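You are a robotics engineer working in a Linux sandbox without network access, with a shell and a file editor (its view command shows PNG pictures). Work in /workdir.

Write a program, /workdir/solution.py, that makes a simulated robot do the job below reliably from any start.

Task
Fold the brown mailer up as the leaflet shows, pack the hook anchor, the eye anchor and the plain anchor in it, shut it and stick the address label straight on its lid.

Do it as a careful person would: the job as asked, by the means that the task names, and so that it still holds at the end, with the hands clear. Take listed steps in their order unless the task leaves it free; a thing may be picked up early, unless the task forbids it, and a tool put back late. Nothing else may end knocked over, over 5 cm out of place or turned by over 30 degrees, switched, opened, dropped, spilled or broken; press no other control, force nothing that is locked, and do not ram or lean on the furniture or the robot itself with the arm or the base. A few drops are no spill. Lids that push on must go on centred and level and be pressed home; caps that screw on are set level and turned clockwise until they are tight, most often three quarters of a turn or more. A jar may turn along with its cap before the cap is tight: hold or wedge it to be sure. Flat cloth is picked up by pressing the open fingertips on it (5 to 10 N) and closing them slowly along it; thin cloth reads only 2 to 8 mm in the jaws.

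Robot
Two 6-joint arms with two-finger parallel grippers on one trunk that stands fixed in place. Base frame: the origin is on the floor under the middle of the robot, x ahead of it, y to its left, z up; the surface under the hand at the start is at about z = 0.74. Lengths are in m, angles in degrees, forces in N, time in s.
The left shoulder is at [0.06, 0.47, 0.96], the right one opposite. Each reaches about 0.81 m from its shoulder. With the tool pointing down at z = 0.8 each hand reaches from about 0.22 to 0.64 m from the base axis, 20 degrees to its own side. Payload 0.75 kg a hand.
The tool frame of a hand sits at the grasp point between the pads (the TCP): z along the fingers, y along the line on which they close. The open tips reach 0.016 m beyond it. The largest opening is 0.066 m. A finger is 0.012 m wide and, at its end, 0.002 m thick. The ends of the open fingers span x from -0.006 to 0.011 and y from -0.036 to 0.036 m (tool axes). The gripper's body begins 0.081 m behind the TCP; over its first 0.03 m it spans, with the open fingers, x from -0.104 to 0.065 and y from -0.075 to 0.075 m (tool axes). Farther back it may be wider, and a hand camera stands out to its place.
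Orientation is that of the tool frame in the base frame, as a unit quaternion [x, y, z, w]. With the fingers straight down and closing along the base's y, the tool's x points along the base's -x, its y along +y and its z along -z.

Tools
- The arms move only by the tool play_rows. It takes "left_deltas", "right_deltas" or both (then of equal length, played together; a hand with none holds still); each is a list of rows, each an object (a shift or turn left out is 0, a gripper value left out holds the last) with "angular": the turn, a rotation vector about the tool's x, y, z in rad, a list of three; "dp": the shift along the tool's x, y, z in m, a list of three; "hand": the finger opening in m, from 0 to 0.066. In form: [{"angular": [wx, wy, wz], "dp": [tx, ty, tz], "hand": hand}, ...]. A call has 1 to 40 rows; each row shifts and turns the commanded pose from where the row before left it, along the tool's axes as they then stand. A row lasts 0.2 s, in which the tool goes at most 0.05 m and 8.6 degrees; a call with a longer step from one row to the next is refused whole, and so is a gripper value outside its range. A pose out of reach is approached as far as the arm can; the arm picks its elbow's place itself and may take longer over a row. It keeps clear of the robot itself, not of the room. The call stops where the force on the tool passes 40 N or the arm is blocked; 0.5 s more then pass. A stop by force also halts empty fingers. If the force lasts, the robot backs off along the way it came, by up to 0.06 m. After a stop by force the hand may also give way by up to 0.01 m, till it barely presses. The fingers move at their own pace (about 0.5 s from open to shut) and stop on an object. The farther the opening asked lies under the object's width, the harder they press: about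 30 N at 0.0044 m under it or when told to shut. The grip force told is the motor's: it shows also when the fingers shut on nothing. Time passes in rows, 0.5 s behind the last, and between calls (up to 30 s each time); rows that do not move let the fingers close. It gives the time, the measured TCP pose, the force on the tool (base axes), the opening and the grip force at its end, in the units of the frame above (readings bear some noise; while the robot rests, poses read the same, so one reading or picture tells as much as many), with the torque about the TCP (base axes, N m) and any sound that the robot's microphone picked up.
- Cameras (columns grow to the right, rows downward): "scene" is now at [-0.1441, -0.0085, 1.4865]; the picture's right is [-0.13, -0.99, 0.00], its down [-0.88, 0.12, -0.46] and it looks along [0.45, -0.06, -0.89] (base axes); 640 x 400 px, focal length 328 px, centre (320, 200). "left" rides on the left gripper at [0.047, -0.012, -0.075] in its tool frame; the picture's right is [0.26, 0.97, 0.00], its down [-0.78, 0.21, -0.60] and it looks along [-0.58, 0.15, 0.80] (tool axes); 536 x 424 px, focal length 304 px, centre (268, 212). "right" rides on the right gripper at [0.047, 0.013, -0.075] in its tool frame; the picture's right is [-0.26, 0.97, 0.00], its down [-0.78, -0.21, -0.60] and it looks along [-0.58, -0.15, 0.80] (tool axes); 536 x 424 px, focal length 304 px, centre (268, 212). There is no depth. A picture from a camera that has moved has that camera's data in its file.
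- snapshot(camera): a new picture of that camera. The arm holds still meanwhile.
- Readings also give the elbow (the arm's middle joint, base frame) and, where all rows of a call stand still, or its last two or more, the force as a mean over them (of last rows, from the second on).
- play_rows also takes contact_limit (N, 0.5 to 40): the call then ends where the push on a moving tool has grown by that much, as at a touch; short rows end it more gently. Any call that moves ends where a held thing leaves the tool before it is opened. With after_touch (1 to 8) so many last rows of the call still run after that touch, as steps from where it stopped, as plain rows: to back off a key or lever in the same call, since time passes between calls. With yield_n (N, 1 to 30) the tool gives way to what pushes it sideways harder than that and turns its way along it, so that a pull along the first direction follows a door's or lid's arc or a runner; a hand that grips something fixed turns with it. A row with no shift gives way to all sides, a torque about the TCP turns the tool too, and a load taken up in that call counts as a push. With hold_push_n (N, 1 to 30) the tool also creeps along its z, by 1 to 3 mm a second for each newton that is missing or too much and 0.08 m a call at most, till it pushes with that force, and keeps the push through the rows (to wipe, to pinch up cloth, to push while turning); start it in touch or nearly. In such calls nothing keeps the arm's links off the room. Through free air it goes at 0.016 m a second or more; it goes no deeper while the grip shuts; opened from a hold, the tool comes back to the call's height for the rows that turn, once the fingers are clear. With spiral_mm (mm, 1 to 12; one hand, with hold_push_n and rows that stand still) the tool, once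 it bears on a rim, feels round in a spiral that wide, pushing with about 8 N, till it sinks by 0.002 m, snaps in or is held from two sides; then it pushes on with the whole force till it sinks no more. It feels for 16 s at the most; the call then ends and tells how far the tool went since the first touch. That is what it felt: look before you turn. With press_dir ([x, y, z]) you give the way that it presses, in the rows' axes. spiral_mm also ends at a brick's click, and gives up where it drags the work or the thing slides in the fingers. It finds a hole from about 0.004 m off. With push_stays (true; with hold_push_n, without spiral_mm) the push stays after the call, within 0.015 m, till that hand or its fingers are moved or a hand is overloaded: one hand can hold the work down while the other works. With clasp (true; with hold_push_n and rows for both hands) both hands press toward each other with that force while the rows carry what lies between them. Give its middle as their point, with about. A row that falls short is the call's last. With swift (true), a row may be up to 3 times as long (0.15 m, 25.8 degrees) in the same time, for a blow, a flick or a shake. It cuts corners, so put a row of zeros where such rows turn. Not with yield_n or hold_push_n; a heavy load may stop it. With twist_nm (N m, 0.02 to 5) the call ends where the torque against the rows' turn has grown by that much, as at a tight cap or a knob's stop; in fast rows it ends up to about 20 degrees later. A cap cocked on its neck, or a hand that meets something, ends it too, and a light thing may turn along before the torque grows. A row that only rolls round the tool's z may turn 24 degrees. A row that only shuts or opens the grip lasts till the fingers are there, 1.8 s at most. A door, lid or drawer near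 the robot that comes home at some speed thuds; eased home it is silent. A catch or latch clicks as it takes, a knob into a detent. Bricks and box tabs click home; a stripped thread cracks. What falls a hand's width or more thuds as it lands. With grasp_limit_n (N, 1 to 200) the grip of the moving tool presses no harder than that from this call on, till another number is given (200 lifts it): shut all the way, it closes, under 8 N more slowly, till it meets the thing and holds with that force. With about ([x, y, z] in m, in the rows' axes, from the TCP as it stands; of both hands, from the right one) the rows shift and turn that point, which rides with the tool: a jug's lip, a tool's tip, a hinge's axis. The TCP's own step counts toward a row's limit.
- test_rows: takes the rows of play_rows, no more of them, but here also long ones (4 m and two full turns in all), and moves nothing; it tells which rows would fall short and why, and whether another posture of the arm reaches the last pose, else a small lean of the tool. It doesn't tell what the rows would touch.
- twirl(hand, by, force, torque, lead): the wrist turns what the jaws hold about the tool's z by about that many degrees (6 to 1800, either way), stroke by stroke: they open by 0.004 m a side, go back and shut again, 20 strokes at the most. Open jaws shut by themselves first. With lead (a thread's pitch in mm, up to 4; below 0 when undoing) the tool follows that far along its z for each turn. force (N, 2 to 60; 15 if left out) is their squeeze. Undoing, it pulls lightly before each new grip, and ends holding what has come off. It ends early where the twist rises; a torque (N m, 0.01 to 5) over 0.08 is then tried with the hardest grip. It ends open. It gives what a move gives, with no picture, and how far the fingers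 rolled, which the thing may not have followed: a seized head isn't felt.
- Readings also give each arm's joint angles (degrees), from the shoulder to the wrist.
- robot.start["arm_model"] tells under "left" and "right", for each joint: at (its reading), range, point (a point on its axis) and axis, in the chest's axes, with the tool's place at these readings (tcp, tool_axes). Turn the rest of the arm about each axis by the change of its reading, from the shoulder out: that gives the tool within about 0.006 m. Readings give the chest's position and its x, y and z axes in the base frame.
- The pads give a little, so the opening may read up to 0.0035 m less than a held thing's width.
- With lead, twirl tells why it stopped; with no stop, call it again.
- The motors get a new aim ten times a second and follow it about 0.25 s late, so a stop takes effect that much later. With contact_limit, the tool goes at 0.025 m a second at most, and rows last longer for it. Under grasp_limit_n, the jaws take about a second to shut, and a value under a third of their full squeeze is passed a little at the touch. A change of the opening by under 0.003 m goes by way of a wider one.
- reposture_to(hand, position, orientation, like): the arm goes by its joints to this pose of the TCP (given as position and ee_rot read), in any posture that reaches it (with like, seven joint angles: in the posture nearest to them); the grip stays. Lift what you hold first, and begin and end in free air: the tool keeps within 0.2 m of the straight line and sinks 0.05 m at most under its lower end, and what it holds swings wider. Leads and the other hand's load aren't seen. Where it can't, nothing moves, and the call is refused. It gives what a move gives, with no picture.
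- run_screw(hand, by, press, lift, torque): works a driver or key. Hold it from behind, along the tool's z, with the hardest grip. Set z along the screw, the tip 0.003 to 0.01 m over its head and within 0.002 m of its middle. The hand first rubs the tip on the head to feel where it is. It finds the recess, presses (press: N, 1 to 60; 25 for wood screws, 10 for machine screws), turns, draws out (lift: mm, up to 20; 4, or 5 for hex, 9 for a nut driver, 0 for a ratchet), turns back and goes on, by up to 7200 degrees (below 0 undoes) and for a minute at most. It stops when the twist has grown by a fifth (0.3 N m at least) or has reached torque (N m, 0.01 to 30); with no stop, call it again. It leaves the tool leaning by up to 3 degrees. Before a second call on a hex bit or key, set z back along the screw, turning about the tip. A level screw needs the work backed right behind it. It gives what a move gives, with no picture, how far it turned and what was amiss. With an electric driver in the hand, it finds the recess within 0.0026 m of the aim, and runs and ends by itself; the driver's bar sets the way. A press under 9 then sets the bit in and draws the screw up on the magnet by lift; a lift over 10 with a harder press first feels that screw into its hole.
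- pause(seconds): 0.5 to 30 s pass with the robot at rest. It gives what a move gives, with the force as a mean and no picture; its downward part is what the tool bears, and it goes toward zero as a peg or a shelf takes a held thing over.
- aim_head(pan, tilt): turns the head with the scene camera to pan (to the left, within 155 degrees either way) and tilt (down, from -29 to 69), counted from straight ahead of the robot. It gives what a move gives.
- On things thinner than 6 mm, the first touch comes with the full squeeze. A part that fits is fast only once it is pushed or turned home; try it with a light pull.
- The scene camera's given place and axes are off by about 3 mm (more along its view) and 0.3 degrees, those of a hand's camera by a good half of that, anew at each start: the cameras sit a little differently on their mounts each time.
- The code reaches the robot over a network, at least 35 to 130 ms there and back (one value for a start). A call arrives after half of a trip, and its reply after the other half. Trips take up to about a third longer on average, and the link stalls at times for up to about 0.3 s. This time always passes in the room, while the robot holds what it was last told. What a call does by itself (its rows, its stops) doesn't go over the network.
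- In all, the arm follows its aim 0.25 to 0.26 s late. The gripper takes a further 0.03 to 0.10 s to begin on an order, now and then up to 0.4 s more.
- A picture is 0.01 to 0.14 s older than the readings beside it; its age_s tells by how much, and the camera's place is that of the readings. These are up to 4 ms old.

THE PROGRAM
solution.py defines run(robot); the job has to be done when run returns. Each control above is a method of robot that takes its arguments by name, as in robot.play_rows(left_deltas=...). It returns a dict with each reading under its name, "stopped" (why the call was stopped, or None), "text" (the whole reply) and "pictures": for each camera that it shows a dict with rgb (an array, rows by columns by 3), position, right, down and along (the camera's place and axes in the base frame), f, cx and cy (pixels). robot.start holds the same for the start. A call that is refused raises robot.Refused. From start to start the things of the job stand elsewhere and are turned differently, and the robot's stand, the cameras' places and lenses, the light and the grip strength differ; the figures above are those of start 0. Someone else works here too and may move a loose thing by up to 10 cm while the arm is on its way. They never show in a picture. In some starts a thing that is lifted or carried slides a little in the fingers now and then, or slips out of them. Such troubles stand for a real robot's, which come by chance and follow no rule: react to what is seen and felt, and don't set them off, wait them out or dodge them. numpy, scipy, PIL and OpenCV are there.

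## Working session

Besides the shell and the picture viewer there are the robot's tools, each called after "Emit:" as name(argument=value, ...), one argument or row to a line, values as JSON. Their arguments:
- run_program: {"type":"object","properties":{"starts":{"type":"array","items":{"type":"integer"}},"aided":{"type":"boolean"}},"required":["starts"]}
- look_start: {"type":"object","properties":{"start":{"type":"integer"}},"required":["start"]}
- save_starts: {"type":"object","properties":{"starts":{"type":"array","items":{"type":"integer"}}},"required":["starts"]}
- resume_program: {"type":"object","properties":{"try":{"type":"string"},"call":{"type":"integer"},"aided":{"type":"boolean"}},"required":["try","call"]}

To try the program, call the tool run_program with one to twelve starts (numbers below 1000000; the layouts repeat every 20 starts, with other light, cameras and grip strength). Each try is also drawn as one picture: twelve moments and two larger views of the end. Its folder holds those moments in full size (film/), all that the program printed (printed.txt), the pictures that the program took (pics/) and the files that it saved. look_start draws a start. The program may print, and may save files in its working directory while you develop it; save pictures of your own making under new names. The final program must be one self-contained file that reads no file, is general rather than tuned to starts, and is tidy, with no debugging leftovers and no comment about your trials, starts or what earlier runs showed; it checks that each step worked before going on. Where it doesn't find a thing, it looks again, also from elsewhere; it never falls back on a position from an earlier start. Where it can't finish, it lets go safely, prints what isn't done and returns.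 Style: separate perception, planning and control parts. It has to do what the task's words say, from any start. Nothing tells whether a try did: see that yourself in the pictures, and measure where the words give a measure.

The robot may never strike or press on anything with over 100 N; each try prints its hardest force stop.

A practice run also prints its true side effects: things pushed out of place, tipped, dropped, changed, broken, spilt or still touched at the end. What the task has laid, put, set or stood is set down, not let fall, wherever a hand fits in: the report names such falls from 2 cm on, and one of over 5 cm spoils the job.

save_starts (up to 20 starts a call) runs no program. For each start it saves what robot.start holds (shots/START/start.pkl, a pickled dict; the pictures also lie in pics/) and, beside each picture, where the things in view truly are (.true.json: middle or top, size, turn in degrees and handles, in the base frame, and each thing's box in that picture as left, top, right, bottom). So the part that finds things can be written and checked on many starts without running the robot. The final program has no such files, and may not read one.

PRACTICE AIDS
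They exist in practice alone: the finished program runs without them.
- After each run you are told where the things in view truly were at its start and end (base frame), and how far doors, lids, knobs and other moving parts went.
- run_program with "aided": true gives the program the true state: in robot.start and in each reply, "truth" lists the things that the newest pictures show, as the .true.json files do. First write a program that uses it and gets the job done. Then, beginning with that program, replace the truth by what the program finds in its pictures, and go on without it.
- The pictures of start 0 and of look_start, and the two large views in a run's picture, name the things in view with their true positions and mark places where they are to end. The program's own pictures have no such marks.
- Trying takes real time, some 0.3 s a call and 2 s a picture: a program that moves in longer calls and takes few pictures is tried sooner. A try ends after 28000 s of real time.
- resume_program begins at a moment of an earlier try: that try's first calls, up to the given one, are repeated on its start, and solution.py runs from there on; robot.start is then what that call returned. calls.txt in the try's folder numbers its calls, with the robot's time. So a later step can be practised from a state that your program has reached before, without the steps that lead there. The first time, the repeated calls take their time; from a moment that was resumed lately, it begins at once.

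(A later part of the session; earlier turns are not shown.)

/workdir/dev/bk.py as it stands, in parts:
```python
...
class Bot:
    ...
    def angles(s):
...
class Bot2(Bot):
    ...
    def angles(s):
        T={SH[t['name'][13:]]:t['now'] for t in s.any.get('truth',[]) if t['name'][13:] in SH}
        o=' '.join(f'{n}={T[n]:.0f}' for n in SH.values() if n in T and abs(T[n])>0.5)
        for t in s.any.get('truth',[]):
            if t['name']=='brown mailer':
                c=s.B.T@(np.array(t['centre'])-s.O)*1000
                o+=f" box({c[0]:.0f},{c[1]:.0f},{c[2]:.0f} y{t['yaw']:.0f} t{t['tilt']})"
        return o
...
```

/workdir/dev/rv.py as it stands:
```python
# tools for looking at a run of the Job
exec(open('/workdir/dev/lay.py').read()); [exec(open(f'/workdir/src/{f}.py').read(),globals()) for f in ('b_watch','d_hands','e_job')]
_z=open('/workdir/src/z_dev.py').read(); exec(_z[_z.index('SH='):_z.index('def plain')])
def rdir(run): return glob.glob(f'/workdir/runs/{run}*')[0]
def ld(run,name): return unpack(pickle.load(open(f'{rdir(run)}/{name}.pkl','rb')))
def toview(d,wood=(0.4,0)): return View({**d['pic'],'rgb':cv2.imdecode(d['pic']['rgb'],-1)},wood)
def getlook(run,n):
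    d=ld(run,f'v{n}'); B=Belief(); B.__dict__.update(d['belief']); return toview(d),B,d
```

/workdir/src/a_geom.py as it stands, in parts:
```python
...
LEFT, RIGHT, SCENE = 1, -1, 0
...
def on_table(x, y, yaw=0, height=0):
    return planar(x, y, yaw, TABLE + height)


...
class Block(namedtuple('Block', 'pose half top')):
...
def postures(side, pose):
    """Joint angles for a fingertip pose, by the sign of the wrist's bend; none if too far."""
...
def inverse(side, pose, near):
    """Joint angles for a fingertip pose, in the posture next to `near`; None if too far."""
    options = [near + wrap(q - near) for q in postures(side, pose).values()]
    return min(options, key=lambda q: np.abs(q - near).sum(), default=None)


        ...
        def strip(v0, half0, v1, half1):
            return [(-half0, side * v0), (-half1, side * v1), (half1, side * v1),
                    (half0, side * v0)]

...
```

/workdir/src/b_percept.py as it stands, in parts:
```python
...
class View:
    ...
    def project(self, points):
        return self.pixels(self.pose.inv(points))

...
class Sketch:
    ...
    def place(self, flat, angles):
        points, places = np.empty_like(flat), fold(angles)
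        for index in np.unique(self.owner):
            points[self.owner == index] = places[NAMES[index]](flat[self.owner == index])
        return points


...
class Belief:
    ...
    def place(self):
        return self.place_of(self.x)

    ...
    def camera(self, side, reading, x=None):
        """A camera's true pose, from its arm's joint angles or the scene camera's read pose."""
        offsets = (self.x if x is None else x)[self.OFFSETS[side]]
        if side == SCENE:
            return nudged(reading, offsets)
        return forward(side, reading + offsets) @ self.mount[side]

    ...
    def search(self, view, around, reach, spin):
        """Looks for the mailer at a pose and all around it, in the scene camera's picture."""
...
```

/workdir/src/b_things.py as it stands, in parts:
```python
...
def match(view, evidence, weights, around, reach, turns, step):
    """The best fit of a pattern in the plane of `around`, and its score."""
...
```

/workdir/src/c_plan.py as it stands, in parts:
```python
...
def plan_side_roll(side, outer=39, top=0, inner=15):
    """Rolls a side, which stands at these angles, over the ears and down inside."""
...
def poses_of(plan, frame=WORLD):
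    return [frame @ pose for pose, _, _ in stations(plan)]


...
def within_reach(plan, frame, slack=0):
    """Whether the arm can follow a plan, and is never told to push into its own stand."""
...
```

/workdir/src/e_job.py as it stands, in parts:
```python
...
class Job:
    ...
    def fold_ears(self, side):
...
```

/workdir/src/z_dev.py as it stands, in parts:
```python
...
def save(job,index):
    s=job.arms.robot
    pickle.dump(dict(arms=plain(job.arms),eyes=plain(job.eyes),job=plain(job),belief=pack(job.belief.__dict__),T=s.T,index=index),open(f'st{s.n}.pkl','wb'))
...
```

View /workdir/v/a.png

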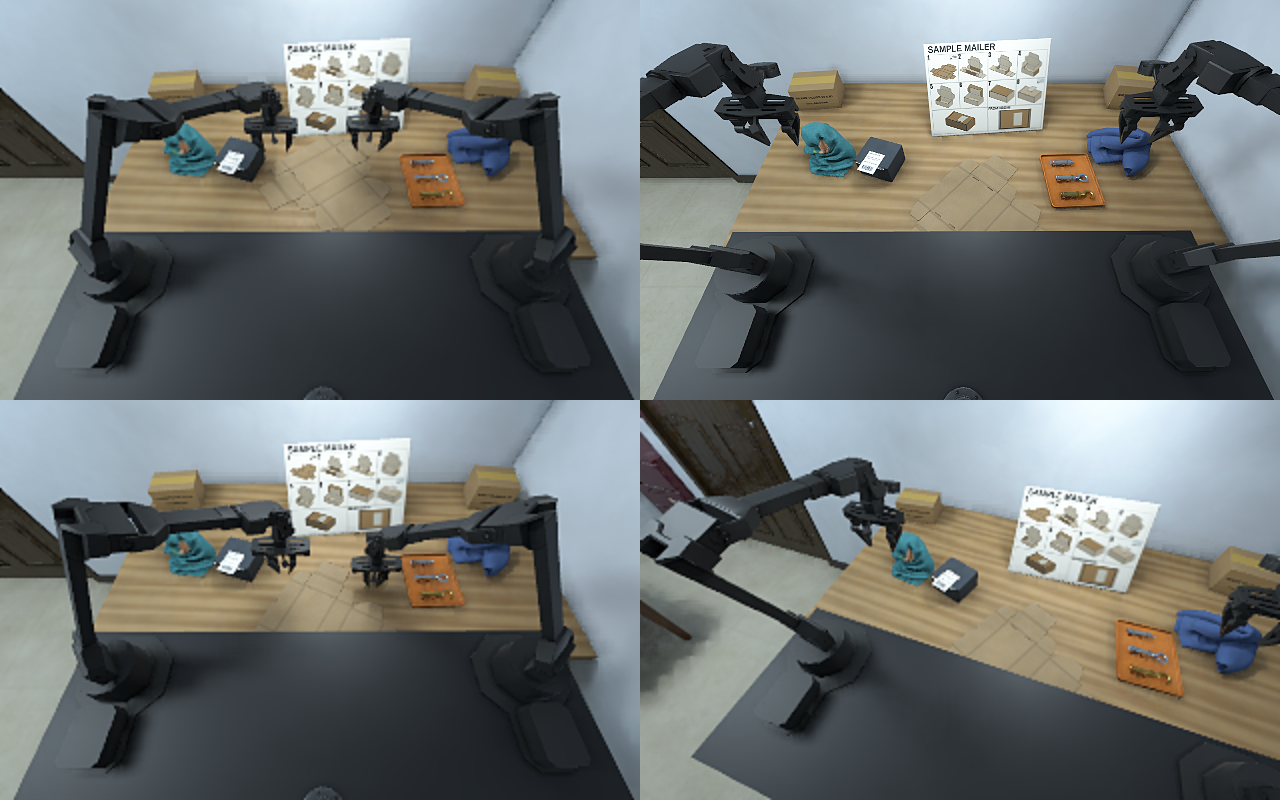

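```bash
cd /workdir; cat > dev/t_roll.py <<'E'
import glob,re,sys
for d in sorted(glob.glob('/workdir/runs/'+sys.argv[1]+'*')):
    P=open(d+'/printed.txt').read().split('\n'); T={}
    L=open(d+'/trace.txt').read().split('\n')
    for i,l in enumerate(L):
        m=re.match(r'(\d+) \w+ t=',l)
        if m: T[int(m[1])]=L[i+3]
    grp=[]
    for i,l in enumerate(P):
        if 'clicks' in l:
            j=i-1; ns=[]
            while j>0 and ('work roll_side' in P[j] or '!!' in P[j] or '~~' in P[j]) :
                if 'work roll' in P[j]: ns.append(P[j])
                j-=1
            ns=ns[::-1]; s='R' if ' r(' in ns[0] else 'L'; n0=int(ns[0].split()[0])
            g=lambda n:'/'.join(re.search(f' {s}{k}=(-?\d+)',T[n])[1] for k in 'oti')
            pre=max(n for n in T if n<n0)
            print(d[-8:],s,'pre',g(pre),' | '.join(g(int(x.split()[0]))+' '+re.search(r'[lr]\((.*?)\)',x[20:])[1]+' w'+re.search(r' w([\d.]+)',x)[1] for x in ns),l.strip())
E
python3 dev/t_roll.py 06[349] 2>&1 | cut -c1-200
```

```text
/workdir/dev/t_roll.py:16: SyntaxWarning: invalid escape sequence '\d'
  g=lambda n:'/'.join(re.search(f' {s}{k}=(-?\d+)',T[n])[1] for k in 'oti')
3_start0 R pre 42/2/13 90/71/110 -12,-97,24 w9.0 | 90/80/100 -13,-98,20 w9.3 clicks 2
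3_start0 L pre 42/2/13 90/71/110 -12,96,23 w8.6 | 90/80/100 -11,98,19 w9.2 clicks 2
_start13 R pre 41/2/15 90/70/110 -11,-96,25 w8.8 | 90/80/101 -13,-98,18 w9.2 clicks 2
_start13 L pre 40/2/17 90/70/110 -13,95,24 w8.8 | 90/80/101 -13,96,20 w9.4 clicks 2
_start16 R pre 90/70/109 90/72/108 -11,-97,24 w8.8 | 90/80/100 -12,-97,22 w9.0 clicks 2
_start16 L pre 90/70/108 90/70/110 -12,99,21 w8.7 | 90/80/100 -11,99,21 w9.2 clicks 2
_start18 R pre 41/2/17 90/71/110 -12,-97,23 w8.8 | 90/80/101 -13,-98,21 w9.2 clicks 2
_start18 L pre 41/1/15 90/69/111 -12,95,24 w8.6 | 90/80/100 -13,96,20 w9.4 clicks 2
_start19 R pre 43/2/15 90/70/110 -12,-97,23 w8.8 | 90/80/100 -15,-97,20 w9.5 clicks 2
_start19 L pre 39/2/16 90/70/110 -14,95,24 w9.0 | 90/80/100 -14,95,22 w9.3 clicks 2
3_start2 R pre 40/2/16 90/70/111 -12,-95,25 w9.0 | 90/80/101 -14,-96,20 w9.3 clicks 2
3_start2 L pre 42/2/16 90/70/110 -12,95,29 w9.0 | 90/80/100 -13,97,23 w9.5 clicks 2
3_start3 R pre 40/2/17 90/70/110 -11,-95,26 w8.8 | 90/81/100 -12,-97,22 w9.2 clicks 2
3_start3 L pre 41/2/15 90/70/110 -11,96,24 w8.7 | 90/81/100 -11,98,19 w9.4 clicks 2
3_start4 R pre 90/73/107 90/76/104 -12,-95,26 w8.7 | 90/81/99 -12,-96,25 w9.4 clicks 2
3_start4 L pre 41/2/14 90/71/109 -12,95,24 w8.9 | 90/80/100 -14,97,20 w9.4 clicks 2
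3_start5 R pre 42/2/16 90/70/110 -12,-97,26 w8.9 | 90/80/101 -13,-98,24 w9.6 clicks 2
3_start5 L pre 40/2/14 90/70/110 -15,95,21 w9.1 | 90/80/100 -16,96,18 w9.3 clicks 2
3_start7 R pre 40/1/15 90/71/109 -11,-96,24 w8.6 | 90/81/100 -12,-98,18 w9.2 clicks 2
3_start7 L pre 41/2/14 90/71/109 -13,96,21 w8.7 | 90/81/100 -14,97,19 w9.3 clicks 2
3_start8 R pre 42/2/15 90/70/110 -11,-97,22 w8.8 | 90/81/100 -13,-99,19 w9.0 clicks 2
3_start8 L pre 40/2/15 90/71/110 -10,97,22 w8.6 | 90/80/100 -11,98,19 w9.4 clicks 2
3_start9 R pre 40/2/16 90/71/109 -10,-98,23 w8.9 | 90/80/100 -12,-99,19 w9.0 clicks 2
3_start9 L pre 41/1/15 90/70/110 -11,96,23 w9.3 | 90/80/101 -13,98,18 w9.3 clicks 2
start101 R pre 40/1/15 90/70/110 -11,-96,25 w8.6 | 90/80/100 -13,-97,21 w9.4 clicks 2
start101 L pre 42/1/12 90/71/110 -10,98,23 w9.1 | 90/80/100 -12,99,19 w9.4 clicks 2
start106 R pre 42/1/12 90/70/110 -14,-96,20 w8.8 | 90/80/100 -14,-97,18 w9.4 clicks 2
start106 L pre 90/70/108 90/71/109 -10,97,26 w8.8 | 90/80/101 -11,97,25 w9.2 clicks 2
start110 R pre 41/1/16 90/71/109 -13,-96,22 w8.5 | 90/80/100 -13,-97,20 w9.3 clicks 2
start110 L pre 40/1/16 90/70/111 -13,97,21 w8.9 | 90/80/100 -14,98,18 w9.0 clicks 2
start111 R pre 39/2/17 90/70/110 -12,-96,22 w9.0 | 90/80/100 -14,-97,18 w9.2 clicks 2
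start111 L pre 40/2/16 90/70/110 -13,95,23 w9.0 | 90/80/100 -16,97,17 w9.4 clicks 2
start112 R pre 89/71/103 90/70/110 -11,-95,25 w8.9 | 90/80/100 -12,-96,22 w9.3 clicks 2
start112 L pre 40/1/15 90/70/110 -13,95,25 w8.5 | 90/80/100 -13,97,20 w9.0 clicks 2
start114 R pre 40/2/16 90/70/110 -11,-96,24 w9.3 | 90/80/100 -14,-98,18 w9.3 clicks 2
start114 L pre 39/2/17 90/70/110 -15,96,22 w8.8 | 90/80/100 -17,96,19 w9.1 clicks 2
start115 R pre 42/2/14 90/70/110 -11,-96,24 w9.1 | 90/78/102 -13,-98,20 w9.7 | 90/81/100 -12,-98,26 w9.5 clicks 2
start115 L pre 40/1/15 90/69/111 -12,96,24 w9.2 | 90/78/102 -12,98,19 w9.8 | 90/81/100 -8,98,25 w9.7 clicks 2
start117 R pre 42/2/13 90/70/110 -12,-96,22 w8.8 | 90/80/101 -14,-97,18 w9.2 clicks 2
start117 L pre 41/2/14 90/70/110 -11,96,24 w9.0 | 90/80/100 -12,97,19 w9.6 clicks 2
start120 R pre 40/2/16 90/70/110 -11,-97,22 w8.4 | 90/80/100 -12,-98,20 w9.2 clicks 2
start120 L pre 40/2/16 90/70/110 -13,96,21 w8.9 | 90/80/100 -13,97,18 w9.0 clicks 2
start125 R pre 40/2/18 90/70/110 -11,-96,26 w8.9 | 90/80/101 -11,-96,24 w9.5 clicks 2
start125 L pre 39/2/16 90/70/110 -10,97,21 w8.9 | 90/80/101 -10,98,18 w9.8 clicks 2
start136 R pre 41/1/15 90/70/110 -11,-96,22 w9.0 | 90/80/100 -14,-97,18 w9.3 clicks 2
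start136 L pre 41/1/15 90/70/110 -13,96,25 w8.7 | 90/80/100 -15,97,18 w9.3 clicks 2
start139 R pre 41/1/14 90/71/110 -13,-96,25 w9.1 | 90/80/100 -14,-96,22 w9.4 clicks 2
start139 L pre 40/2/16 90/70/110 -13,96,22 w9.1 | 90/80/101 -16,97,16 w9.4 clicks 2
start200 R pre 42/2/13 90/70/110 -11,-97,21 w8.7 | 90/81/100 -13,-98,19 w9.4 clicks 2
start200 L pre 90/70/108 90/68/112 -14,92,25 w8.9 | 90/80/100 -14,93,24 w9.3 clicks 2
start203 R pre 42/2/14 90/70/110 -11,-96,27 w8.8 | 90/80/100 -11,-96,24 w9.6 clicks 2
start203 L pre 42/2/14 90/70/110 -12,97,23 w8.9 | 90/80/100 -13,98,20 w9.5 clicks 2
start213 R pre 36/2/25 90/56/123 -13,-98,19 w8.7 | 90/60/120 -13,-99,17 w9.0 | 90/60/120 -12,-99,22 w8.8 | 90/60/119 -10,-98,25 w8.7 clicks 0
start214 R pre 40/2/17 90/70/110 -11,-96,26 w8.8 | 90/80/101 -14,-97,21 w9.5 clicks 2
start214 L pre 40/2/15 90/70/110 -14,96,20 w9.0 | 90/80/101 -16,96,16 w9.3 clicks 2
start218 R pre 40/1/17 90/68/112 -12,-96,24 w8.8 | 90/80/101 -13,-96,21 w9.5 clicks 2
start218 L pre 41/2/14 90/70/110 -14,96,24 w8.9 | 90/80/101 -15,97,19 w9.4 clicks 2
start401 R pre 40/1/16 90/70/110 -11,-96,24 w8.7 | 90/80/100 -12,-97,23 w9.3 clicks 2
start401 L pre 40/1/15 90/70/110 -11,96,24 w8.9 | 90/80/100 -13,98,19 w9.2 clicks 2
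start405 R pre 41/1/16 90/70/110 -11,-96,24 w8.9 | 90/80/101 -13,-97,20 w9.8 clicks 2
start405 L pre 40/2/15 90/70/110 -13,96,22 w9.3 | 90/80/100 -15,96,19 w9.5 clicks 2
start406 R pre 42/1/13 90/70/110 -12,-96,25 w9.1 | 90/80/100 -13,-97,23 w9.5 clicks 2
start406 L pre 90/70/108 90/69/111 -12,95,27 w8.6 | 90/80/100 -12,95,26 w9.1 clicks 2
start411 R pre 43/2/12 90/71/110 -12,-97,20 w8.8 | 90/81/100 -14,-98,18 w9.3 clicks 2
start411 L pre 40/2/16 90/70/110 -13,96,22 w9.1 | 90/80/100 -14,97,18 w9.1 clicks 2
start412 R pre 42/1/15 90/70/110 -12,-97,22 w8.8 | 90/80/100 -14,-97,20 w9.6 clicks 2
start412 L pre 40/1/15 90/70/110 -12,96,22 w8.9 | 90/80/100 -14,98,17 w9.2 clicks 2
start415 R pre 42/1/16 90/70/110 -12,-96,22 w9.1 | 90/80/100 -14,-97,19 w9.3 clicks 2
start415 L pre 40/2/15 90/70/110 -12,96,26 w9.0 | 90/80/100 -13,98,22 w9.1 clicks 2
```

```bash
cd /workdir; grep -l -E "did not lock" runs/*/printed.txt; for f in $(grep -l -E "did not lock" runs/*/printed.txt | tail -4); do echo == $f; grep -v '^ *$' $f | grep -B9 -A14 -m1 "did not lock" | cut -c1-150 | grep -E "work|click|Trying|Ri|Li"; done; python3 - <<'E'
import glob,re
for d in sorted(glob.glob('/workdir/runs/06[349]*')):
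    P=open(d+'/printed.txt').read().split('\n'); o=''
    for i,l in enumerate(P):
        m=re.search(r'work fold_ears.* w([\d.]+) [RL]i=(\d+)',l)
        if m:
            k=next((re.search(r'[RL]i(\S+)',x) for x in P[i+1:i+4] if re.search(r' [RL]i\d',x)),None); o+=f' | w{m[1]} {m[2]} {k and k[1]}'
    print(d[-8:],o)
E
```

```text
runs/062_start12/printed.txt
runs/062_start16/printed.txt
runs/062_start19/printed.txt
runs/062_start3/printed.txt
runs/062_start4/printed.txt
runs/069_start213/printed.txt
== runs/062_start19/printed.txt
168 right ok 0.81/74 err(-3.4,0.7,1.6,-1.2) at(337,53,10) Ro41 Ri15/13
170   work roll_side:2072 r(-12,-96,25) e(-4.3,-1.1,-5.4) F(-1,-1,-8) w9.2 box(0,-2,0) tilt2
172   work roll_side:2073 r(-14,-98,22) e(-6.2,-2.6,-8.3) F(-7,-10,3) w9.0 box(-1,-3,0) tilt2
174   work roll_side:2073 r(-17,-97,21) e(-8.9,-2.4,-11.9) F(-8,-12,5) w9.4
176   work roll_side:2073 r(-14,-99,23) e(-5.6,-3.8,-10.3) F(-5,-12,9) w9.2
178   work roll_side:2073 r(-13,-99,23) e(-5.3,-4.3,-10.0) F(-4,-8,9) w9.2
182   work roll_side:2073 l(-13,55,5) e(0.2,0.3,-0.2) F(2,-3,10) w0.0
185 right ok 0.75/151 err(-2.9,1.1,1.5,-0.9) at(335,49,10) B81/82 Ro50 Rt33/32 Ri70/71
Trying to roll the side on the right: the side did not lock.
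197   work roll_side:2058 l(-13,56,5) e(0.4,1.3,-0.3) F(0,0,11) w0.2
201   work roll_side:2072 r(-11,-95,24) e(-3.3,-0.2,-5.6) F(-3,-4,-2) w8.8 box(2,-1,0) tilt2
203   work roll_side:2073 r(-14,-96,22) e(-5.8,-1.2,-8.3) F(-7,-11,3) w8.9 box(1,-2,0) tilt1
205   work roll_side:2073 r(-14,-97,23) e(-6.1,-2.0,-10.0) F(-6,-12,6) w9.2
207   work roll_side:2073 r(-13,-99,23) e(-5.1,-3.5,-9.6) F(-5,-9,9) w9.6
209   work roll_side:2073 r(-13,-99,23) e(-5.1,-3.6,-10.2) F(-6,-11,9) w9.4
213   work roll_side:2073 l(-11,55,5) e(1.5,0.2,-0.4) F(2,-1,14) w0.3
216 right ok 0.72/141 err(-3.2,0.6,1.5,-0.5) at(335,43,10) Ro51 Rt5/33 Ri60/72
Trying to roll the side on the right: the side did not lock.
== runs/062_start3/printed.txt
176 right ok 0.82/67 err(-0.7,2.3,-0.6,0.1) at(372,-7,-5) lbe-5/-9 Ro40 Ri19/18
178   work roll_side:2072 r(-10,-95,24) e(-1.9,-0.3,-6.2) F(1,3,-11) w9.5 box(-1,-2,-1) tilt3
180   work roll_side:2073 r(-10,-98,22) e(-2.3,-2.8,-7.8) F(-4,-9,4) w8.5 box(-2,-5,-1) tilt3
182   work roll_side:2073 r(-11,-98,21) e(-2.7,-3.2,-11.9) F(-5,-9,4) w9.0 box(-2,-4,-1) tilt2
184   work roll_side:2073 r(-10,-100,21) e(-2.4,-4.7,-12.0) F(-4,-8,8) w9.0
186   work roll_side:2073 r(-10,-99,22) e(-1.6,-4.3,-11.3) F(-4,-8,7) w9.6
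190   work roll_side:2073 l(-10,57,3) e(2.8,1.9,-1.5) F(-0,-2,13) w0.3
193 right ok 0.72/151 err(-1.4,1.0,-0.7,0.2) at(369,-10,-5) B81/82 Ro51 Rt33/33 Ri70/72
Trying to roll the side on the right: the side did not lock.
209   work roll_side:2055 l(-6,140,3) e(4.2,3.1,-0.1) F(-1,3,5) w0.0 r(-11,-148,-0) e(-0.1,-15.3,-3.3) F(-6,-14,16) w0.2
220   work roll_side:2055 l(-20,116,3) e(-3.1,-2.1,0.2) F(-4,1,3) w0.0 r(-16,-150,8) e(1.8,1.6,4.7) F(-1,-4,13) w0.0
225 search ok 0.78/114 err(-1.8,0.1,-0.5,0.8) at(375,-1,-6) Ri70/78 4s
230   work roll_side:2058 l(-14,57,3) e(-1.4,1.8,-2.1) F(-3,-2,15) w0.0
232 right NO 0.21/77 err(-1.7,-0.9,-0.6,0.8) at(375,0,-6) Ri70/78
== runs/062_start4/printed.txt
162 right ok 0.83/69 err(-2.4,2.6,-0.1,-0.4) at(372,-10,-5) Ro40 Ri17/15
164   work roll_side:2072 r(-12,-94,25) e(-4.3,0.5,-4.8) F(1,3,-11) w9.1 box(0,-3,-1) tilt3
166   work roll_side:2073 r(-13,-97,22) e(-5.2,-2.3,-7.6) F(-3,-8,3) w8.8 box(-1,-4,-1) tilt2
168   work roll_side:2073 r(-17,-98,22) e(-8.9,-3.0,-10.8) F(-5,-10,4) w9.2 box(-3,-4,-1) tilt1
170   work roll_side:2073 r(-14,-98,24) e(-6.0,-3.0,-9.1) F(-3,-9,8) w9.2
172   work roll_side:2073 r(-14,-98,23) e(-5.8,-3.4,-9.7) F(-4,-9,7) w9.1
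176   work roll_side:2073 l(-12,58,3) e(1.2,2.6,-1.6) F(4,-5,11) w0.0
179 right ok 0.69/150 err(-0.8,1.7,-0.1,0.5) at(370,-13,-6) B81/82 Ro51 Rt33/32 Ri71/72
Trying to roll the side on the right: the side did not lock.
195   work roll_side:2055 l(-10,144,2) e(3.1,4.8,-0.6) F(5,-3,8) w0.0 r(-11,-125,7) e(-0.2,5.1,4.0) F(-2,-0,11) w0.1
200 search ok 0.78/130 err(-2.4,0.4,-0.1,0.2) at(373,0,-6) Ri71/77 4s
203 left ok 0.73/79 err(-2.4,0.2,-0.1,0.2) at(373,0,-6) rbe88/83 Ro51/14 Ri71/77
204 right ok 0.67/61 err(-2.2,1.0,-0.1,0.1) at(373,0,-6) rbe88/83 Ro59/14 Ri71/77
206   work roll_side:2055 l(-21,119,3) e(-6.0,-6.2,-0.1) F(-0,-3,3) w0.0 r(-4,-148,6) e(6.5,-3.3,2.8) F(3,-2,13) w0.0
211 search ok 0.79/136 err(-1.8,0.3,-0.1,0.0) at(365,-33,-2) Ro57/20 Ri71/78 5s
214 left ok 0.71/79 err(-1.7,0.2,-0.0,0.0) at(365,-33,-2) Ro57/20 Ri71/78
215 right ok 0.64/56 err(-1.7,0.9,-0.0,0.0) at(365,-33,-2) Ro64/20 Ri70/78
217   work roll_side:2055 l(8,168,3) e(7.8,8.0,-0.1) F(1,3,6) w0.1 r(-16,-103,5) e(-1.9,6.6,2.2) F(-1,2,8) w0.2
222 search ok 0.78/131 err(-2.1,0.9,-0.0,0.3) at(372,-7,-6) Ri70/79 5s
== runs/069_start213/printed.txt
142   work roll_side:2225 r(-7,-75,123) e(1.0,-3.2,-2.2) F(-6,-7,1) w65.8 Ro=66~ box(-3,1,-0) tilt0
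147 right ok 0.81/79 err(4.0,1.3,2.0,-0.3) at(370,58,7) lbe-4/-8 Ro35 Ri25/24
149   work roll_side:2234 r(-13,-98,19) e(-4.8,-2.9,-10.8) F(-4,-4,-3) w8.7 box(-6,-3,-1) tilt1
150   work roll_side:2234 r(-13,-99,17) e(-4.6,-3.8,-13.3) F(-11,-14,1) w9.0 box(-6,-3,-1) tilt0
152   work roll_side:2234 r(-12,-99,22) e(-3.6,-3.5,-11.0) F(-11,-14,9) w8.8 box(-6,-3,-1) tilt0
154   work roll_side:2234 r(-10,-98,25) e(-1.9,-3.4,-7.9) F(-5,-10,17) w8.7 box(-5,-2,-1) tilt0
   clicks 0
158 right ok 0.77/154 err(3.1,0.9,1.9,0.1) at(369,56,6) B87/86 Ro51 Ri68/69
Trying to roll the side on the right: the side did not lock.
170   work roll_side:2217 l(-12,42,4) e(1.0,0.4,-0.8) F(0,-4,11) w0.2 box(-4,1,0) tilt0
174   work roll_side:2220 r(91,-196,116) e(0.7,-6.3,-3.7) F(12,4,-4) w0.0 box(-3,2,0) tilt0
Trying to roll the side on the right: a pose is out of the right arm's reach.
190   work roll_side:2217 l(-11,45,4) e(1.6,2.7,-0.5) F(-3,1,15) w0.0 box(-4,1,-0) tilt0
194   work roll_side:2220 r(91,-193,113) e(1.1,-3.1,-6.5) F(12,5,-5) w0.0 box(-5,0,-1) tilt0
Trying to roll the side on the right: a pose is out of the right arm's reach.
3_start0  | w61.0 28 11/11 | w59.5 28 9/10
_start13  | w56.9 32 9/13 | w58.8 32 10/13
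_start16  | w59.6 28 12/10 | w59.3 28 10/10
_start18  | w58.0 34 19/14 | w58.1 32 10/13
_start19  | w58.0 30 12/12 | w54.3 33 11/14
3_start2  | w57.8 33 12/14 | w58.4 32 9/13
3_start3  | w58.2 35 11/14 | w57.3 31 8/12
3_start4  | w59.3 29 11/11 | w57.5 30 10/11
3_start5  | w58.1 32 16/13 | w58.7 30 8/12
3_start7  | w58.6 32 7/13 | w57.3 30 8/12
3_start8  | w58.0 32 16/13 | w58.8 31 10/12
3_start9  | w58.1 32 15/13 | w58.0 31 12/13
start101  | w58.0 33 16/13 | w59.3 26 7/9
start106  | w60.1 27 12/9 | w59.4 26 9/9
start110  | w57.9 34 15/14 | w58.7 33 10/14
start111  | w56.1 35 16/15 | w56.2 32 11/13
start112  | w60.2 26 11/9 | w56.7 31 9/12
start114  | w56.2 33 9/14 | w51.6 2 3/1 | w54.8 34 10/15
start115  | w59.6 31 13/12 | w58.3 32 9/12
start117  | w50.3 1 7/1 | w59.2 28 17/10 | w59.0 30 10/11
start120  | w56.6 32 10/14 | w49.6 1 2/1 | w58.5 33 10/14
start125  | w56.2 36 13/15 | w53.8 34 10/14
start136  | w58.6 32 13/13 | w58.7 32 9/12
start139  | w57.9 30 11/12 | w55.8 32 11/13
start200  | w59.9 28 16/10 | w58.1 30 8/12
start203  | w59.1 30 14/12 | w58.2 30 11/12
start213  | w57.6 30 6/12 | w53.4 47 16/23
start214  | w56.5 34 13/14 | w51.4 2 5/1 | w51.2 2 5/1 | w56.4 31 11/12
start218  | w58.3 34 16/15 | w57.6 30 9/12
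start401  | w57.4 33 8/14 | w56.8 31 9/13
start405  | w49.2 1 7/1 | w57.9 33 15/14 | w48.2 1 3/1 | w57.1 31 10/12
start406  | w59.8 29 17/10 | w59.5 27 12/9
start410 
start411  | w59.5 27 12/10 | w55.9 33 9/13
start412  | w57.1 32 18/13 | w56.3 31 8/12
start415  | w57.1 34 15/14 | w58.2 32 10/13
```

```bash
cd /workdir; cat > dev/t_r2.py <<'E'
exec(open('/workdir/dev/rv.py').read())
np.set_printoptions(precision=0,suppress=True,linewidth=200)
v,B,d=getlook('069_start213',178)
print(B.place.p,B.place.yaw,[B.angles[(n,RIGHT)] for n in ('outer','top','inner')])
for side,site in ((RIGHT,B.place),(RIGHT,on_table(345,40,5)),(LEFT,on_table(350,-95,-5))):
  for ang in ((51,32,69),(40,2,15)):
    p=plan_side_roll(side,*ang); print(side,ang,within_reach(p,site))
    q=None
    for pose in poses_of(p,site)[:9]:
        q=postures(side,pose)[1] if q is None else inverse(side,pose,q); 
        if ang[0]==51: print('   ',q)
E
OMP_NUM_THREADS=1 python3 dev/t_r2.py; sed -n 250,516p src/b_percept.py
```

```text
[373.  56. 742.] 5.949429950260836 [np.float64(50.37293353815029), np.float64(34.43668472985339), np.float64(68.6842860276337)]
-1 (51, 32, 69) False
    [  38.   17.  103.   16.   54. -136.]
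    [  35.   19.  109.   25.   46. -147.]
    [  36.   29.  102.   57.   41. -174.]
    [  40.   36.   99.   61.   38. -177.]
    [  40.   36.   98.   60.   38. -175.]
    [  41.   36.   97.   59.   38. -173.]
    [  42.   36.   96.   58.   38. -171.]
    [  42.   36.   95.   57.   38. -169.]
    [  43.   36.   93.   56.   38. -167.]
-1 (40, 2, 15) True
-1 (51, 32, 69) False
    [  39.   11.  111.   16.   50. -135.]
    [  36.   13.  117.   26.   42. -148.]
    [  37.   24.  111.   62.   38. -179.]
    [  41.   32.  108.   68.   34. -183.]
    [  41.   32.  107.   67.   34. -181.]
    [  42.   31.  106.   66.   34. -179.]
    [  43.   31.  105.   64.   34. -177.]
    [  44.   32.  104.   63.   34. -175.]
    [  44.   32.  103.   63.   34. -173.]
-1 (40, 2, 15) True
1 (51, 32, 69) False
    [  45.   18.  101.   15.   52. -128.]
    [  42.   19.  108.   24.   43. -139.]
    [  43.   30.  101.   58.   37. -169.]
    [  46.   37.   97.   62.   33. -171.]
    [  46.   37.   96.   61.   34. -169.]
    [  47.   37.   95.   59.   34. -167.]
    [  47.   37.   93.   58.   34. -165.]
    [  48.   38.   92.   56.   34. -163.]
    [  49.   38.   90.   55.   34. -161.]
1 (40, 2, 15) True
def track(view, seen, angles, prior, loose=(), panels=NAMES):
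    """Fits the mailer to a picture: a nudge of `seen`, then changes of the loose creases.

    `prior` is the covariance of these. Many guesses drawn from it are let settle on the
    lines near them; the best one is probed anew."""
    def state(x):
        changed = {name: angles.get(name, 0) + d for name, d in zip(loose, x[6:])}
        return nudged(seen, x), {**angles, **changed}

    x, stiffness, random = np.zeros(len(prior)), np.linalg.inv(prior), np.random.default_rng(0)
    for reach, count, share in ((60, 150, 1.2), (20, 40, 0.3), (6, 1, 0)):
        probes = Probes(view, *state(x), reach, panels)
        if probes.count < 6:
            return Fit(x, 0 * prior, 0, 0, 0, {})
        J = slope(lambda y: probes.shifts(*state(y)), x)
        guesses = x + random.multivariate_normal(0 * x, share ** 2 * prior, count)
        guesses[0] = x
        for blur in np.geomspace(reach / 7, 0.3, 9):
            spread = np.hypot(blur, probes.noise)
            near = probes.nearness((guesses - x) @ J.T, spread)
            total = near.sum(2)
            aim = (near * probes.offsets).sum(2) / np.maximum(total, 1e-9) + J @ x
            weighted = J.T * (total / (total + 0.15) / (1.3 * spread) ** 2)[:, None]
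            information = weighted @ J
            guesses = np.linalg.solve(information + stiffness, weighted @ aim[..., None])[..., 0]
        scores = probes.scores((guesses - x) @ J.T)
        merits = np.nansum(scores - CHANCE, 1) - 0.4 * (guesses @ stiffness * guesses).sum(1)
        best = np.argmax(merits)
        x = guesses[best]
    scores, shown = scores[best], np.isfinite(scores[best])
    swung = np.where(probes.owner == probes.beside, probes.owner, probes.beside)
    return Fit(x, information[best], scores[shown].sum() / max(shown.sum(), 1), shown.sum(), merits[best],
               {name: scores[shown & (swung == index)] for index, name in enumerate(NAMES)})


def belies(fit, name):
    """Whether the picture lacks the lines of a panel that should be in view."""
    scores = fit.panels[name]
    return len(scores) >= 4 and scores.mean() < 0.35


def scan(view, seen, angles, name):
    """The angle at which a crease puts its panel best on the picture's lines, or None."""
    index, merits = NAMES.index(name), {}
    for angle in range(-20, 126, 4):
        probes = Probes(view, seen, {**angles, name: angle}, 10, [name, *children(name)])
        if probes.count:
            scores = probes.scores(np.zeros(probes.count), 2)[probes.beside == index]
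            merits[angle] = np.nansum(scores - 1.4 * CHANCE)
    best = max(merits, key=merits.get, default=None)
    return best if merits and merits[best] > 1.2 else None


def line_maps(view, count):
    """For `count` directions, how near each pixel is to a line that runs that way."""
    maps = []
    y, x = np.mgrid[-7:8, -7:8]
    for angle in np.arange(count) * 180 / count:
        along, across = x * cos(angle) + y * sin(angle), y * cos(angle) - x * sin(angle)
        narrow, wide = (np.exp(-(along / 3) ** 2 / 2 - (across / s) ** 2 / 2) for s in (0.7, 2))
        narrow, wide = narrow / narrow.sum(), wide / wide.sum()
        line = cv2.filter2D(view.light, -1, wide - narrow)
        step = cv2.filter2D(view.light, -1, narrow * across)
        maps.append(saturated(np.hypot(np.maximum(line, 0) / 0.015, step / 0.025)))
    maps = np.array(maps)
    maps = np.maximum(maps - maps.mean(0), 0)
    maps = [cv2.GaussianBlur(cv2.dilate(m, np.ones((3, 3))), (0, 0), 0.8) for m in maps]
    return [(m - cv2.GaussianBlur(m, (0, 0), 6)) * (1 - view.robot) for m in maps]


def sweep(view, around, angles, reach, spin, panels, count=8):
    """The likeliest places of the mailer within `reach` mm and `spin` degrees of one."""
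    maps, rated = line_maps(view, 12), []
    shifts = np.mgrid[-reach:reach + 1:6, -reach:reach + 1:6, 0:1].reshape(3, -1).T
    for yaw in np.arange(-spin, spin + 1, 5):
        place = around @ planar(0, 0, yaw)
        sketch = Sketch(view, view.pose.inv @ place, angles, panels)
        points = place(sketch.place(sketch.flat, angles))
        tangent = (view.project(place(sketch.place(sketch.flat + sketch.along, angles)))
                   - view.project(points))
        ways = np.round(atan2(tangent[:, 1], tangent[:, 0]) / 180 * len(maps)) % len(maps)
        total = sum(view.sample(maps[int(way)], view.project(shifts[:, None] + points[ways == way]),
                                0).sum(1) for way in np.unique(ways))
        rated += [(total[i], Pose(place.p + shifts[i], place.R)) for i in np.argsort(-total)[:30]]
    places = []
    for _, place in sorted(rated, key=lambda item: -item[0]):
        if len(places) < count and all(
                np.linalg.norm(place.p - other.p) > 15 or abs(wrap(place.yaw - other.yaw)) > 7
                for other in places):
            places.append(place)
    return places


def shade(view, place, angles):
    """0 to 1: how far the picture is dark card where the raised front wall would be."""
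    spots = np.mgrid[-104:-62:8, -80:81:16, 0:1].reshape(3, -1).T
    pixels = view.project((place @ folded('front', angles))(spots))
    warmth, _, light = (view.sample(image, pixels, 0) for image in view.against_wood())
    return np.mean(ramp(-light, 0.1, 1.5) * (warmth > -0.25)) if angles['front'] > 60 else 0


def nominal_mount(side):
    """A hand camera's pose from the fingertips."""
    axes = [[0.2563 * side, 0.9666, 0], [-0.7754, 0.2059 * side, -0.597],
            [-0.577, 0.1528 * side, 0.8023]]
    return Pose(vec(43.6, -12.45 * side, -91.5), Rotation.from_matrix(np.transpose(axes)).as_matrix())


FINGER_OUTLINE = np.array([[6.8, 40.4, -11.5], [5.1, 32.9, 0.5], [-4.95, 32.6, -0.2],
                           [-9.65, 33.95, -12.2]])


def measure_mount(view, side):
    """Where a hand camera truly sits, from the outline of the open fingertips."""
    nominal = nominal_mount(side)
    light = cv2.GaussianBlur(np.exp(view.light), (0, 0), 1.2)

    def misfit(shift):
        total = 0
        for flip in (1, -1):
            corners = view.pixels(Pose(nominal.p + shift, nominal.R).inv(FINGER_OUTLINE * [1, flip, 1]))
            for a, b in zip(corners, corners[1:]):
                normal = unit(b - a) @ [[0, 1], [-1, 0]]
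                normal *= np.sign((a - corners.mean(0)) @ normal)
                line = np.linspace(a, b, 9)[1:-1]
                outer, inner = view.sample(light, np.array([line + normal, line - normal]), 0)
                total += np.mean(outer - inner)
        return 0.2 * shift @ shift - total

    guesses = np.mgrid[-3:4:1.5, -3:4:1.5, -3:4:3].reshape(3, -1).T
    best = minimize(misfit, min(guesses, key=misfit) + 0.3, method='Powell', options={'xtol': 0.01})
    return Pose(nominal.p + best.x, nominal.R)


SURE, UNKNOWN = 5, 90       # doubts about a crease's angle
TOPS = [('top', side) for side in HAND]     # too narrow to be looked for by themselves
CREEP = 2                   # how far a bent crease may move between two looks


class Belief:
    """A Kalman filter over both arms' joint offsets, the mailer's place (x, y, z, yaw) and
    the error of the scene camera's pose; and the angles of the mailer's creases."""

    OFFSETS = {LEFT: slice(0, 6), RIGHT: slice(6, 12), SCENE: slice(16, 22)}

    def __init__(self):
        self.x = np.r_[np.zeros(14), TABLE, np.zeros(7)]
        self.P = np.diag(np.r_[[0.6, 0.6, 0.6, 2.5, 2, 3] * 2, 0, 0, 2, 0, 3, 3, 5, [0.3] * 3] ** 2)
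        self.mount = {side: nominal_mount(side) for side in HAND}
        self.angles = dict.fromkeys(NAMES, 0.0)
        self.doubts = dict.fromkeys(NAMES, 0.0)

    def offsets(self, side):
        return self.x[self.OFFSETS[side]].copy()

    @staticmethod
    def place_of(x):
        return Pose(x[12:15].copy(), turn(Z, x[15]))

    @property
    def place(self):
        return self.place_of(self.x)

    def put(self, pose, shift, spin):
        """The mailer is about at this pose, give or take so many mm and degrees."""
        self.x[[12, 13, 15]] = pose.p[0], pose.p[1], pose.yaw
        self.P[[12, 13, 15], [12, 13, 15]] += vec(shift, shift, spin) ** 2

    def doubt(self, shift, spin):
        self.put(self.place, shift, spin)

    def camera(self, side, reading, x=None):
        """A camera's true pose, from its arm's joint angles or the scene camera's read pose."""
        offsets = (self.x if x is None else x)[self.OFFSETS[side]]
        if side == SCENE:
            return nudged(reading, offsets)
        return forward(side, reading + offsets) @ self.mount[side]

    def expect(self, name, angle, doubt):
        """A crease is about at this angle; with a doubt of UNKNOWN it may be anywhere."""
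        self.angles[name], self.doubts[name] = angle, doubt

    def known(self):
        """The panels whose places are known."""
        return [name for name in NAMES if all(self.doubts[n] < UNKNOWN for n in lineage(name))]

    def weigh(self, view, side, reading, guesses):
        """Expects that one of several lists of creases which fits a picture best."""
        def merit(creases):
            for crease in creases:
                self.expect(*crease)
            return self.fit(view, side, reading)[0].merit

        for crease in max(guesses, key=merit, default=()):
            self.expect(*crease)

    def see(self, view, side, reading):
        """Takes in a picture; tells whether the mailer is found in it.

        A crease that is not where it was expected is looked for at all angles."""
        for name, doubt in self.doubts.items():
            self.doubts[name] = doubt and max(doubt, CREEP)
        fit, accept = self.fit(view, side, reading)
        belied = [name for name in self.known() if self.doubts[name] >= SURE and name not in TOPS
                  and (not found(fit) or belies(fit, name))]
        if belied:
            self.doubts.update(dict.fromkeys(belied, UNKNOWN))
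            fit, accept = self.fit(view, side, reading)
        if not found(fit):
            return False
        accept()
        seen, before = self.camera(side, reading).inv @ self.place, self.known()
        for name in NAMES if side != SCENE else ():
            if self.doubts[name] == UNKNOWN and PANELS[name].parent in self.known():
                angle = scan(view, seen, self.angles, name)
                if angle is not None:
                    self.expect(name, angle, SURE)
        if self.known() != before:
            self.fit(view, side, reading)[1]()
        return True

    def fit(self, view, side, reading):
        """The mailer's fit to a picture, and a function that takes it into the belief."""
        loose = [name for name in self.known() if self.doubts[name]]
        P = self.P.copy()
        if side != SCENE:
            joints = np.arange(len(P))[self.OFFSETS[side]]
            P[joints, joints] += vec(0.05, 0.06, 0.06, 0.15, 0.12, 0.15) ** 2
        seen = self.camera(side, reading).inv @ self.place

        def nudge(x):
            change = seen.inv @ self.camera(side, reading, x).inv @ self.place_of(x)
            return np.r_[change.p, np.degrees(rotvec(change.R))]

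        H = slope(nudge, self.x)
        prior = np.diag(np.r_[np.zeros(6), [self.doubts[name] for name in loose]] ** 2)
        prior[:6, :6] = H @ P @ H.T + np.diag([0.1] * 3 + [0.01] * 3)
        fit = track(view, seen, self.angles, prior, loose, self.known())

        def accept():
            gain = P @ H.T @ np.linalg.inv(prior[:6, :6])
            after = np.linalg.inv(np.linalg.inv(prior) + fit.information)
            self.x = self.x + gain @ fit.x[:6]
            self.P = P - gain @ (prior - after)[:6, :6] @ gain.T
            for name, change, variance in zip(loose, fit.x[6:], np.diag(after)[6:]):
                self.expect(name, self.angles[name] + change, np.sqrt(variance))

        return fit, accept

    def search(self, view, around, reach, spin):
        """Looks for the mailer at a pose and all around it, in the scene camera's picture."""
        def settled(place, favour=0):
            prior = np.diag(vec(6, 6, 2, 0.3, 0.3, 3) ** 2)
            fit = track(view, view.pose.inv @ place, self.angles, prior, panels=self.known())
            place = nudged(place, fit.x)
            return fit.merit + 25 * shade(view, place, self.angles) + favour, fit, place

        reading, view.pose = view.pose, self.camera(SCENE, view.pose)
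        options = [settled(around, 4)]
        if options[0][1].score < 0.76:
            options += map(settled, sweep(view, around, self.angles, reach, spin, self.known()))
        _, fit, place = max(options, key=lambda option: option[0])
        view.pose = reading
        if not found(fit):
            return False
        self.put(place, 8, 3)
        return self.see(view, SCENE, reading)
```

```bash
cd /workdir; sed -n 120,250p src/b_percept.py; cat > dev/t_pl.py <<'E'
exec(open('/workdir/dev/rv.py').read())
from PIL import Image
ims=[]
for n in (37,39):
    v,B,d=getlook('069_start410',n); v.pose=B.camera(SCENE,v.pose)
    im=(v.rgb*(1-0.5*v.robot[...,None])+v.robot[...,None]*[100,0,0]).astype(np.uint8).copy()
    for x,z,c in ((180,830,(0,255,0)),(160,830,(0,0,255))):
        cv2.polylines(im,[v.project(np.array([[x,-600,z],[x,600,z]],float)).astype(np.int32)],False,c)
    ims.append(im)
Image.fromarray(np.hstack(ims)).save('/workdir/v/a.png')
E
OMP_NUM_THREADS=1 python3 dev/t_pl.py
```

```text
        self.count = len(rows)
        if rows:
            self.owner, self.beside, self.flat, self.along, self.scored = map(np.array, zip(*rows))
            shown = ~self.hidden(self.place(self.flat, angles), eye, places)
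            for key in ('owner', 'beside', 'flat', 'along', 'scored'):
                setattr(self, key, getattr(self, key)[shown])
            self.count = int(shown.sum())

    def cut(self, view, seen, name, angle, a, b, crease):
        """The pieces of one line, moved out to where it shows on the thick card."""
        along, sight = unit(b - a), seen.inv.p - (a + b) / 2
        outward, offset = np.cross(along, Z), np.sign(sight[2]) * Z
        if crease and angle > 12:
            inside = turn(PANELS[name].axis, -angle / 2) @ Z
            hollow = min(sight[2], sight @ turn(PANELS[name].axis, -angle) @ Z) > 0
            offset = inside / max(cos(angle / 2), 0.5) if hollow else -1.2 * inside
        elif abs(sight[2]) < 0.08 * np.linalg.norm(sight) and sight @ outward < 0:
            return []
        dense = np.linspace(a, b, int(np.linalg.norm(b - a)) + 2) + CARD / 2 * offset
        local = seen(dense)
        pixels = view.pixels(local)
        walked = np.r_[0, np.cumsum(np.linalg.norm(np.diff(pixels, axis=0), axis=1))]
        count = min(int(walked[-1] / self.pitch + 0.6), len(dense))
        middles = np.searchsorted(walked, (np.arange(count) + 0.5) * walked[-1] / max(count, 1))
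        beside = NAMES.index(PANELS[name].parent if crease else name)
        return [(NAMES.index(name), beside, dense[i], along, crease and angle <= 12)
                for i in np.unique(middles)
                if local[i, 2] > 30 and (np.abs(pixels[i] / view.centre - 1) < 1).all()]

    def hidden(self, points, eye, places):
        result = np.zeros(len(points), bool)
        for index, name in enumerate(NAMES):
            p, e = (places[name].inv(x) - CARD / 2 * Z for x in (points, eye))
            crosses = (p[:, 2] * e[2] < 0) & (self.owner != index) & (self.beside != index)
            p = p[crosses]
            result[crosses] |= within(PANELS[name].outline,
                                      p + (e - p) * p[:, 2:] / (p[:, 2:] - e[2]), 1.5)
        return result

    def place(self, flat, angles):
        points, places = np.empty_like(flat), fold(angles)
        for index in np.unique(self.owner):
            points[self.owner == index] = places[NAMES[index]](flat[self.owner == index])
        return points


def ramp(x, low, high):
    return np.clip((x - low) / (high - low), 0, 1).astype(np.float32)


def saturated(x):
    return x ** 2 / (1 + x ** 2)


class Probes(Sketch):
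    """A sketch with the lines that the picture shows within `reach` pixels of each piece."""

    MOST_LINES = 10

    def __init__(self, view, seen, angles, reach, panels=NAMES):
        super().__init__(view, seen, angles, panels)
        self.view = view
        if not self.count:
            return

        def pixels(flat):
            return view.pixels(seen(self.place(flat, angles)))

        self.origin = pixels(self.flat)
        tangent = pixels(self.flat + 0.5 * self.along) - self.origin
        tangent /= np.linalg.norm(tangent, axis=1, keepdims=True)
        self.normal = tangent @ [[0, 1], [-1, 0]]
        outward = pixels(self.flat + np.cross(self.along, Z)) - self.origin
        self.normal *= np.where((outward * self.normal).sum(1) < 0, -1, 1)[:, None]
        rim = pixels(self.flat * [1, 1, -1] + CARD * Z) - self.origin
        shows_rim = ((rim * self.normal).sum(1) > 1.5) & (self.owner == self.beside)
        self.noise = np.hypot(0.8, 0.6 * view.f / seen(self.place(self.flat, angles))[:, 2])
        self.across = np.arange(-reach - 6, reach + 6.1, 0.5)
        grid = (self.origin[:, None, None] + self.across[:, None, None] * self.normal[:, None, None]
                + np.linspace(-0.43, 0.43, 7)[:, None] * self.pitch * tangent[:, None, None])
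        self.free = ndimage.minimum_filter1d(view.sample(view.robot, grid, 1).max(2) < 0.5, 5, 1)
        strength = self.respond(grid, shows_rim) * self.free
        best = np.argsort(-strength, 1)[:, :self.MOST_LINES]
        self.offsets, self.strength = self.across[best], np.take_along_axis(strength, best, 1)

    def respond(self, grid, shows_rim):
        """0 to 1 across each piece: how much it looks like a scored line, or like an edge."""
        light, warmth = (self.view.sample(image, grid, 0).mean(2)
                         for image in (self.view.light, self.view.warmth))
        scale = self.pitch / 14
        line = (ndimage.gaussian_filter1d(light, 7 * scale, 1)
                - ndimage.gaussian_filter1d(light, 2 * scale, 1))
        step, tint = (ndimage.gaussian_filter1d(x, 2.2 * scale, 1, order=1) for x in (light, warmth))
        step = np.where(shows_rim[:, None] & (step > 0), 0, step)
        raw = np.where(self.scored[:, None], line / 0.02, np.hypot(step / 0.012, tint / 0.010))
        return ((raw == ndimage.maximum_filter1d(raw, 5, 1)) & (raw > 0.3)) * saturated(raw)

    def shifts(self, seen, angles):
        """How far each piece lies from where it was probed, across its line."""
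        pixels = self.view.pixels(seen(self.place(self.flat, angles)))
        return ((pixels - self.origin) * self.normal).sum(1)

    def nearness(self, shifts, spread):
        return self.strength * np.exp(-0.5 * ((self.offsets - shifts[..., None]) / spread[:, None]) ** 2)

    def scores(self, shifts, slack=1.2):
        """How well each piece lies on a line; NaN where the picture can't tell."""
        index = np.clip(np.searchsorted(self.across, shifts), 0, len(self.across) - 1)
        return np.where(self.free[np.arange(self.count), index],
                        self.nearness(shifts, slack * self.noise).max(-1), np.nan)


def nudged(pose, x):
    """A pose shifted by x[:3] and turned by x[3:6] in its own axes."""
    return pose @ Pose(x[:3], from_rotvec(np.radians(x[3:6])))


def slope(function, x, h=0.01):
    base = function(x)
    return np.column_stack([(function(x + h * e) - base) / h for e in np.eye(len(x))])


CHANCE = 0.3        # the score of a piece that lies anywhere
Fit = namedtuple('Fit', 'x information score pieces merit panels')


def found(fit):
    return fit.score > 0.53 and fit.merit > 7


def track(view, seen, angles, prior, loose=(), panels=NAMES):
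```

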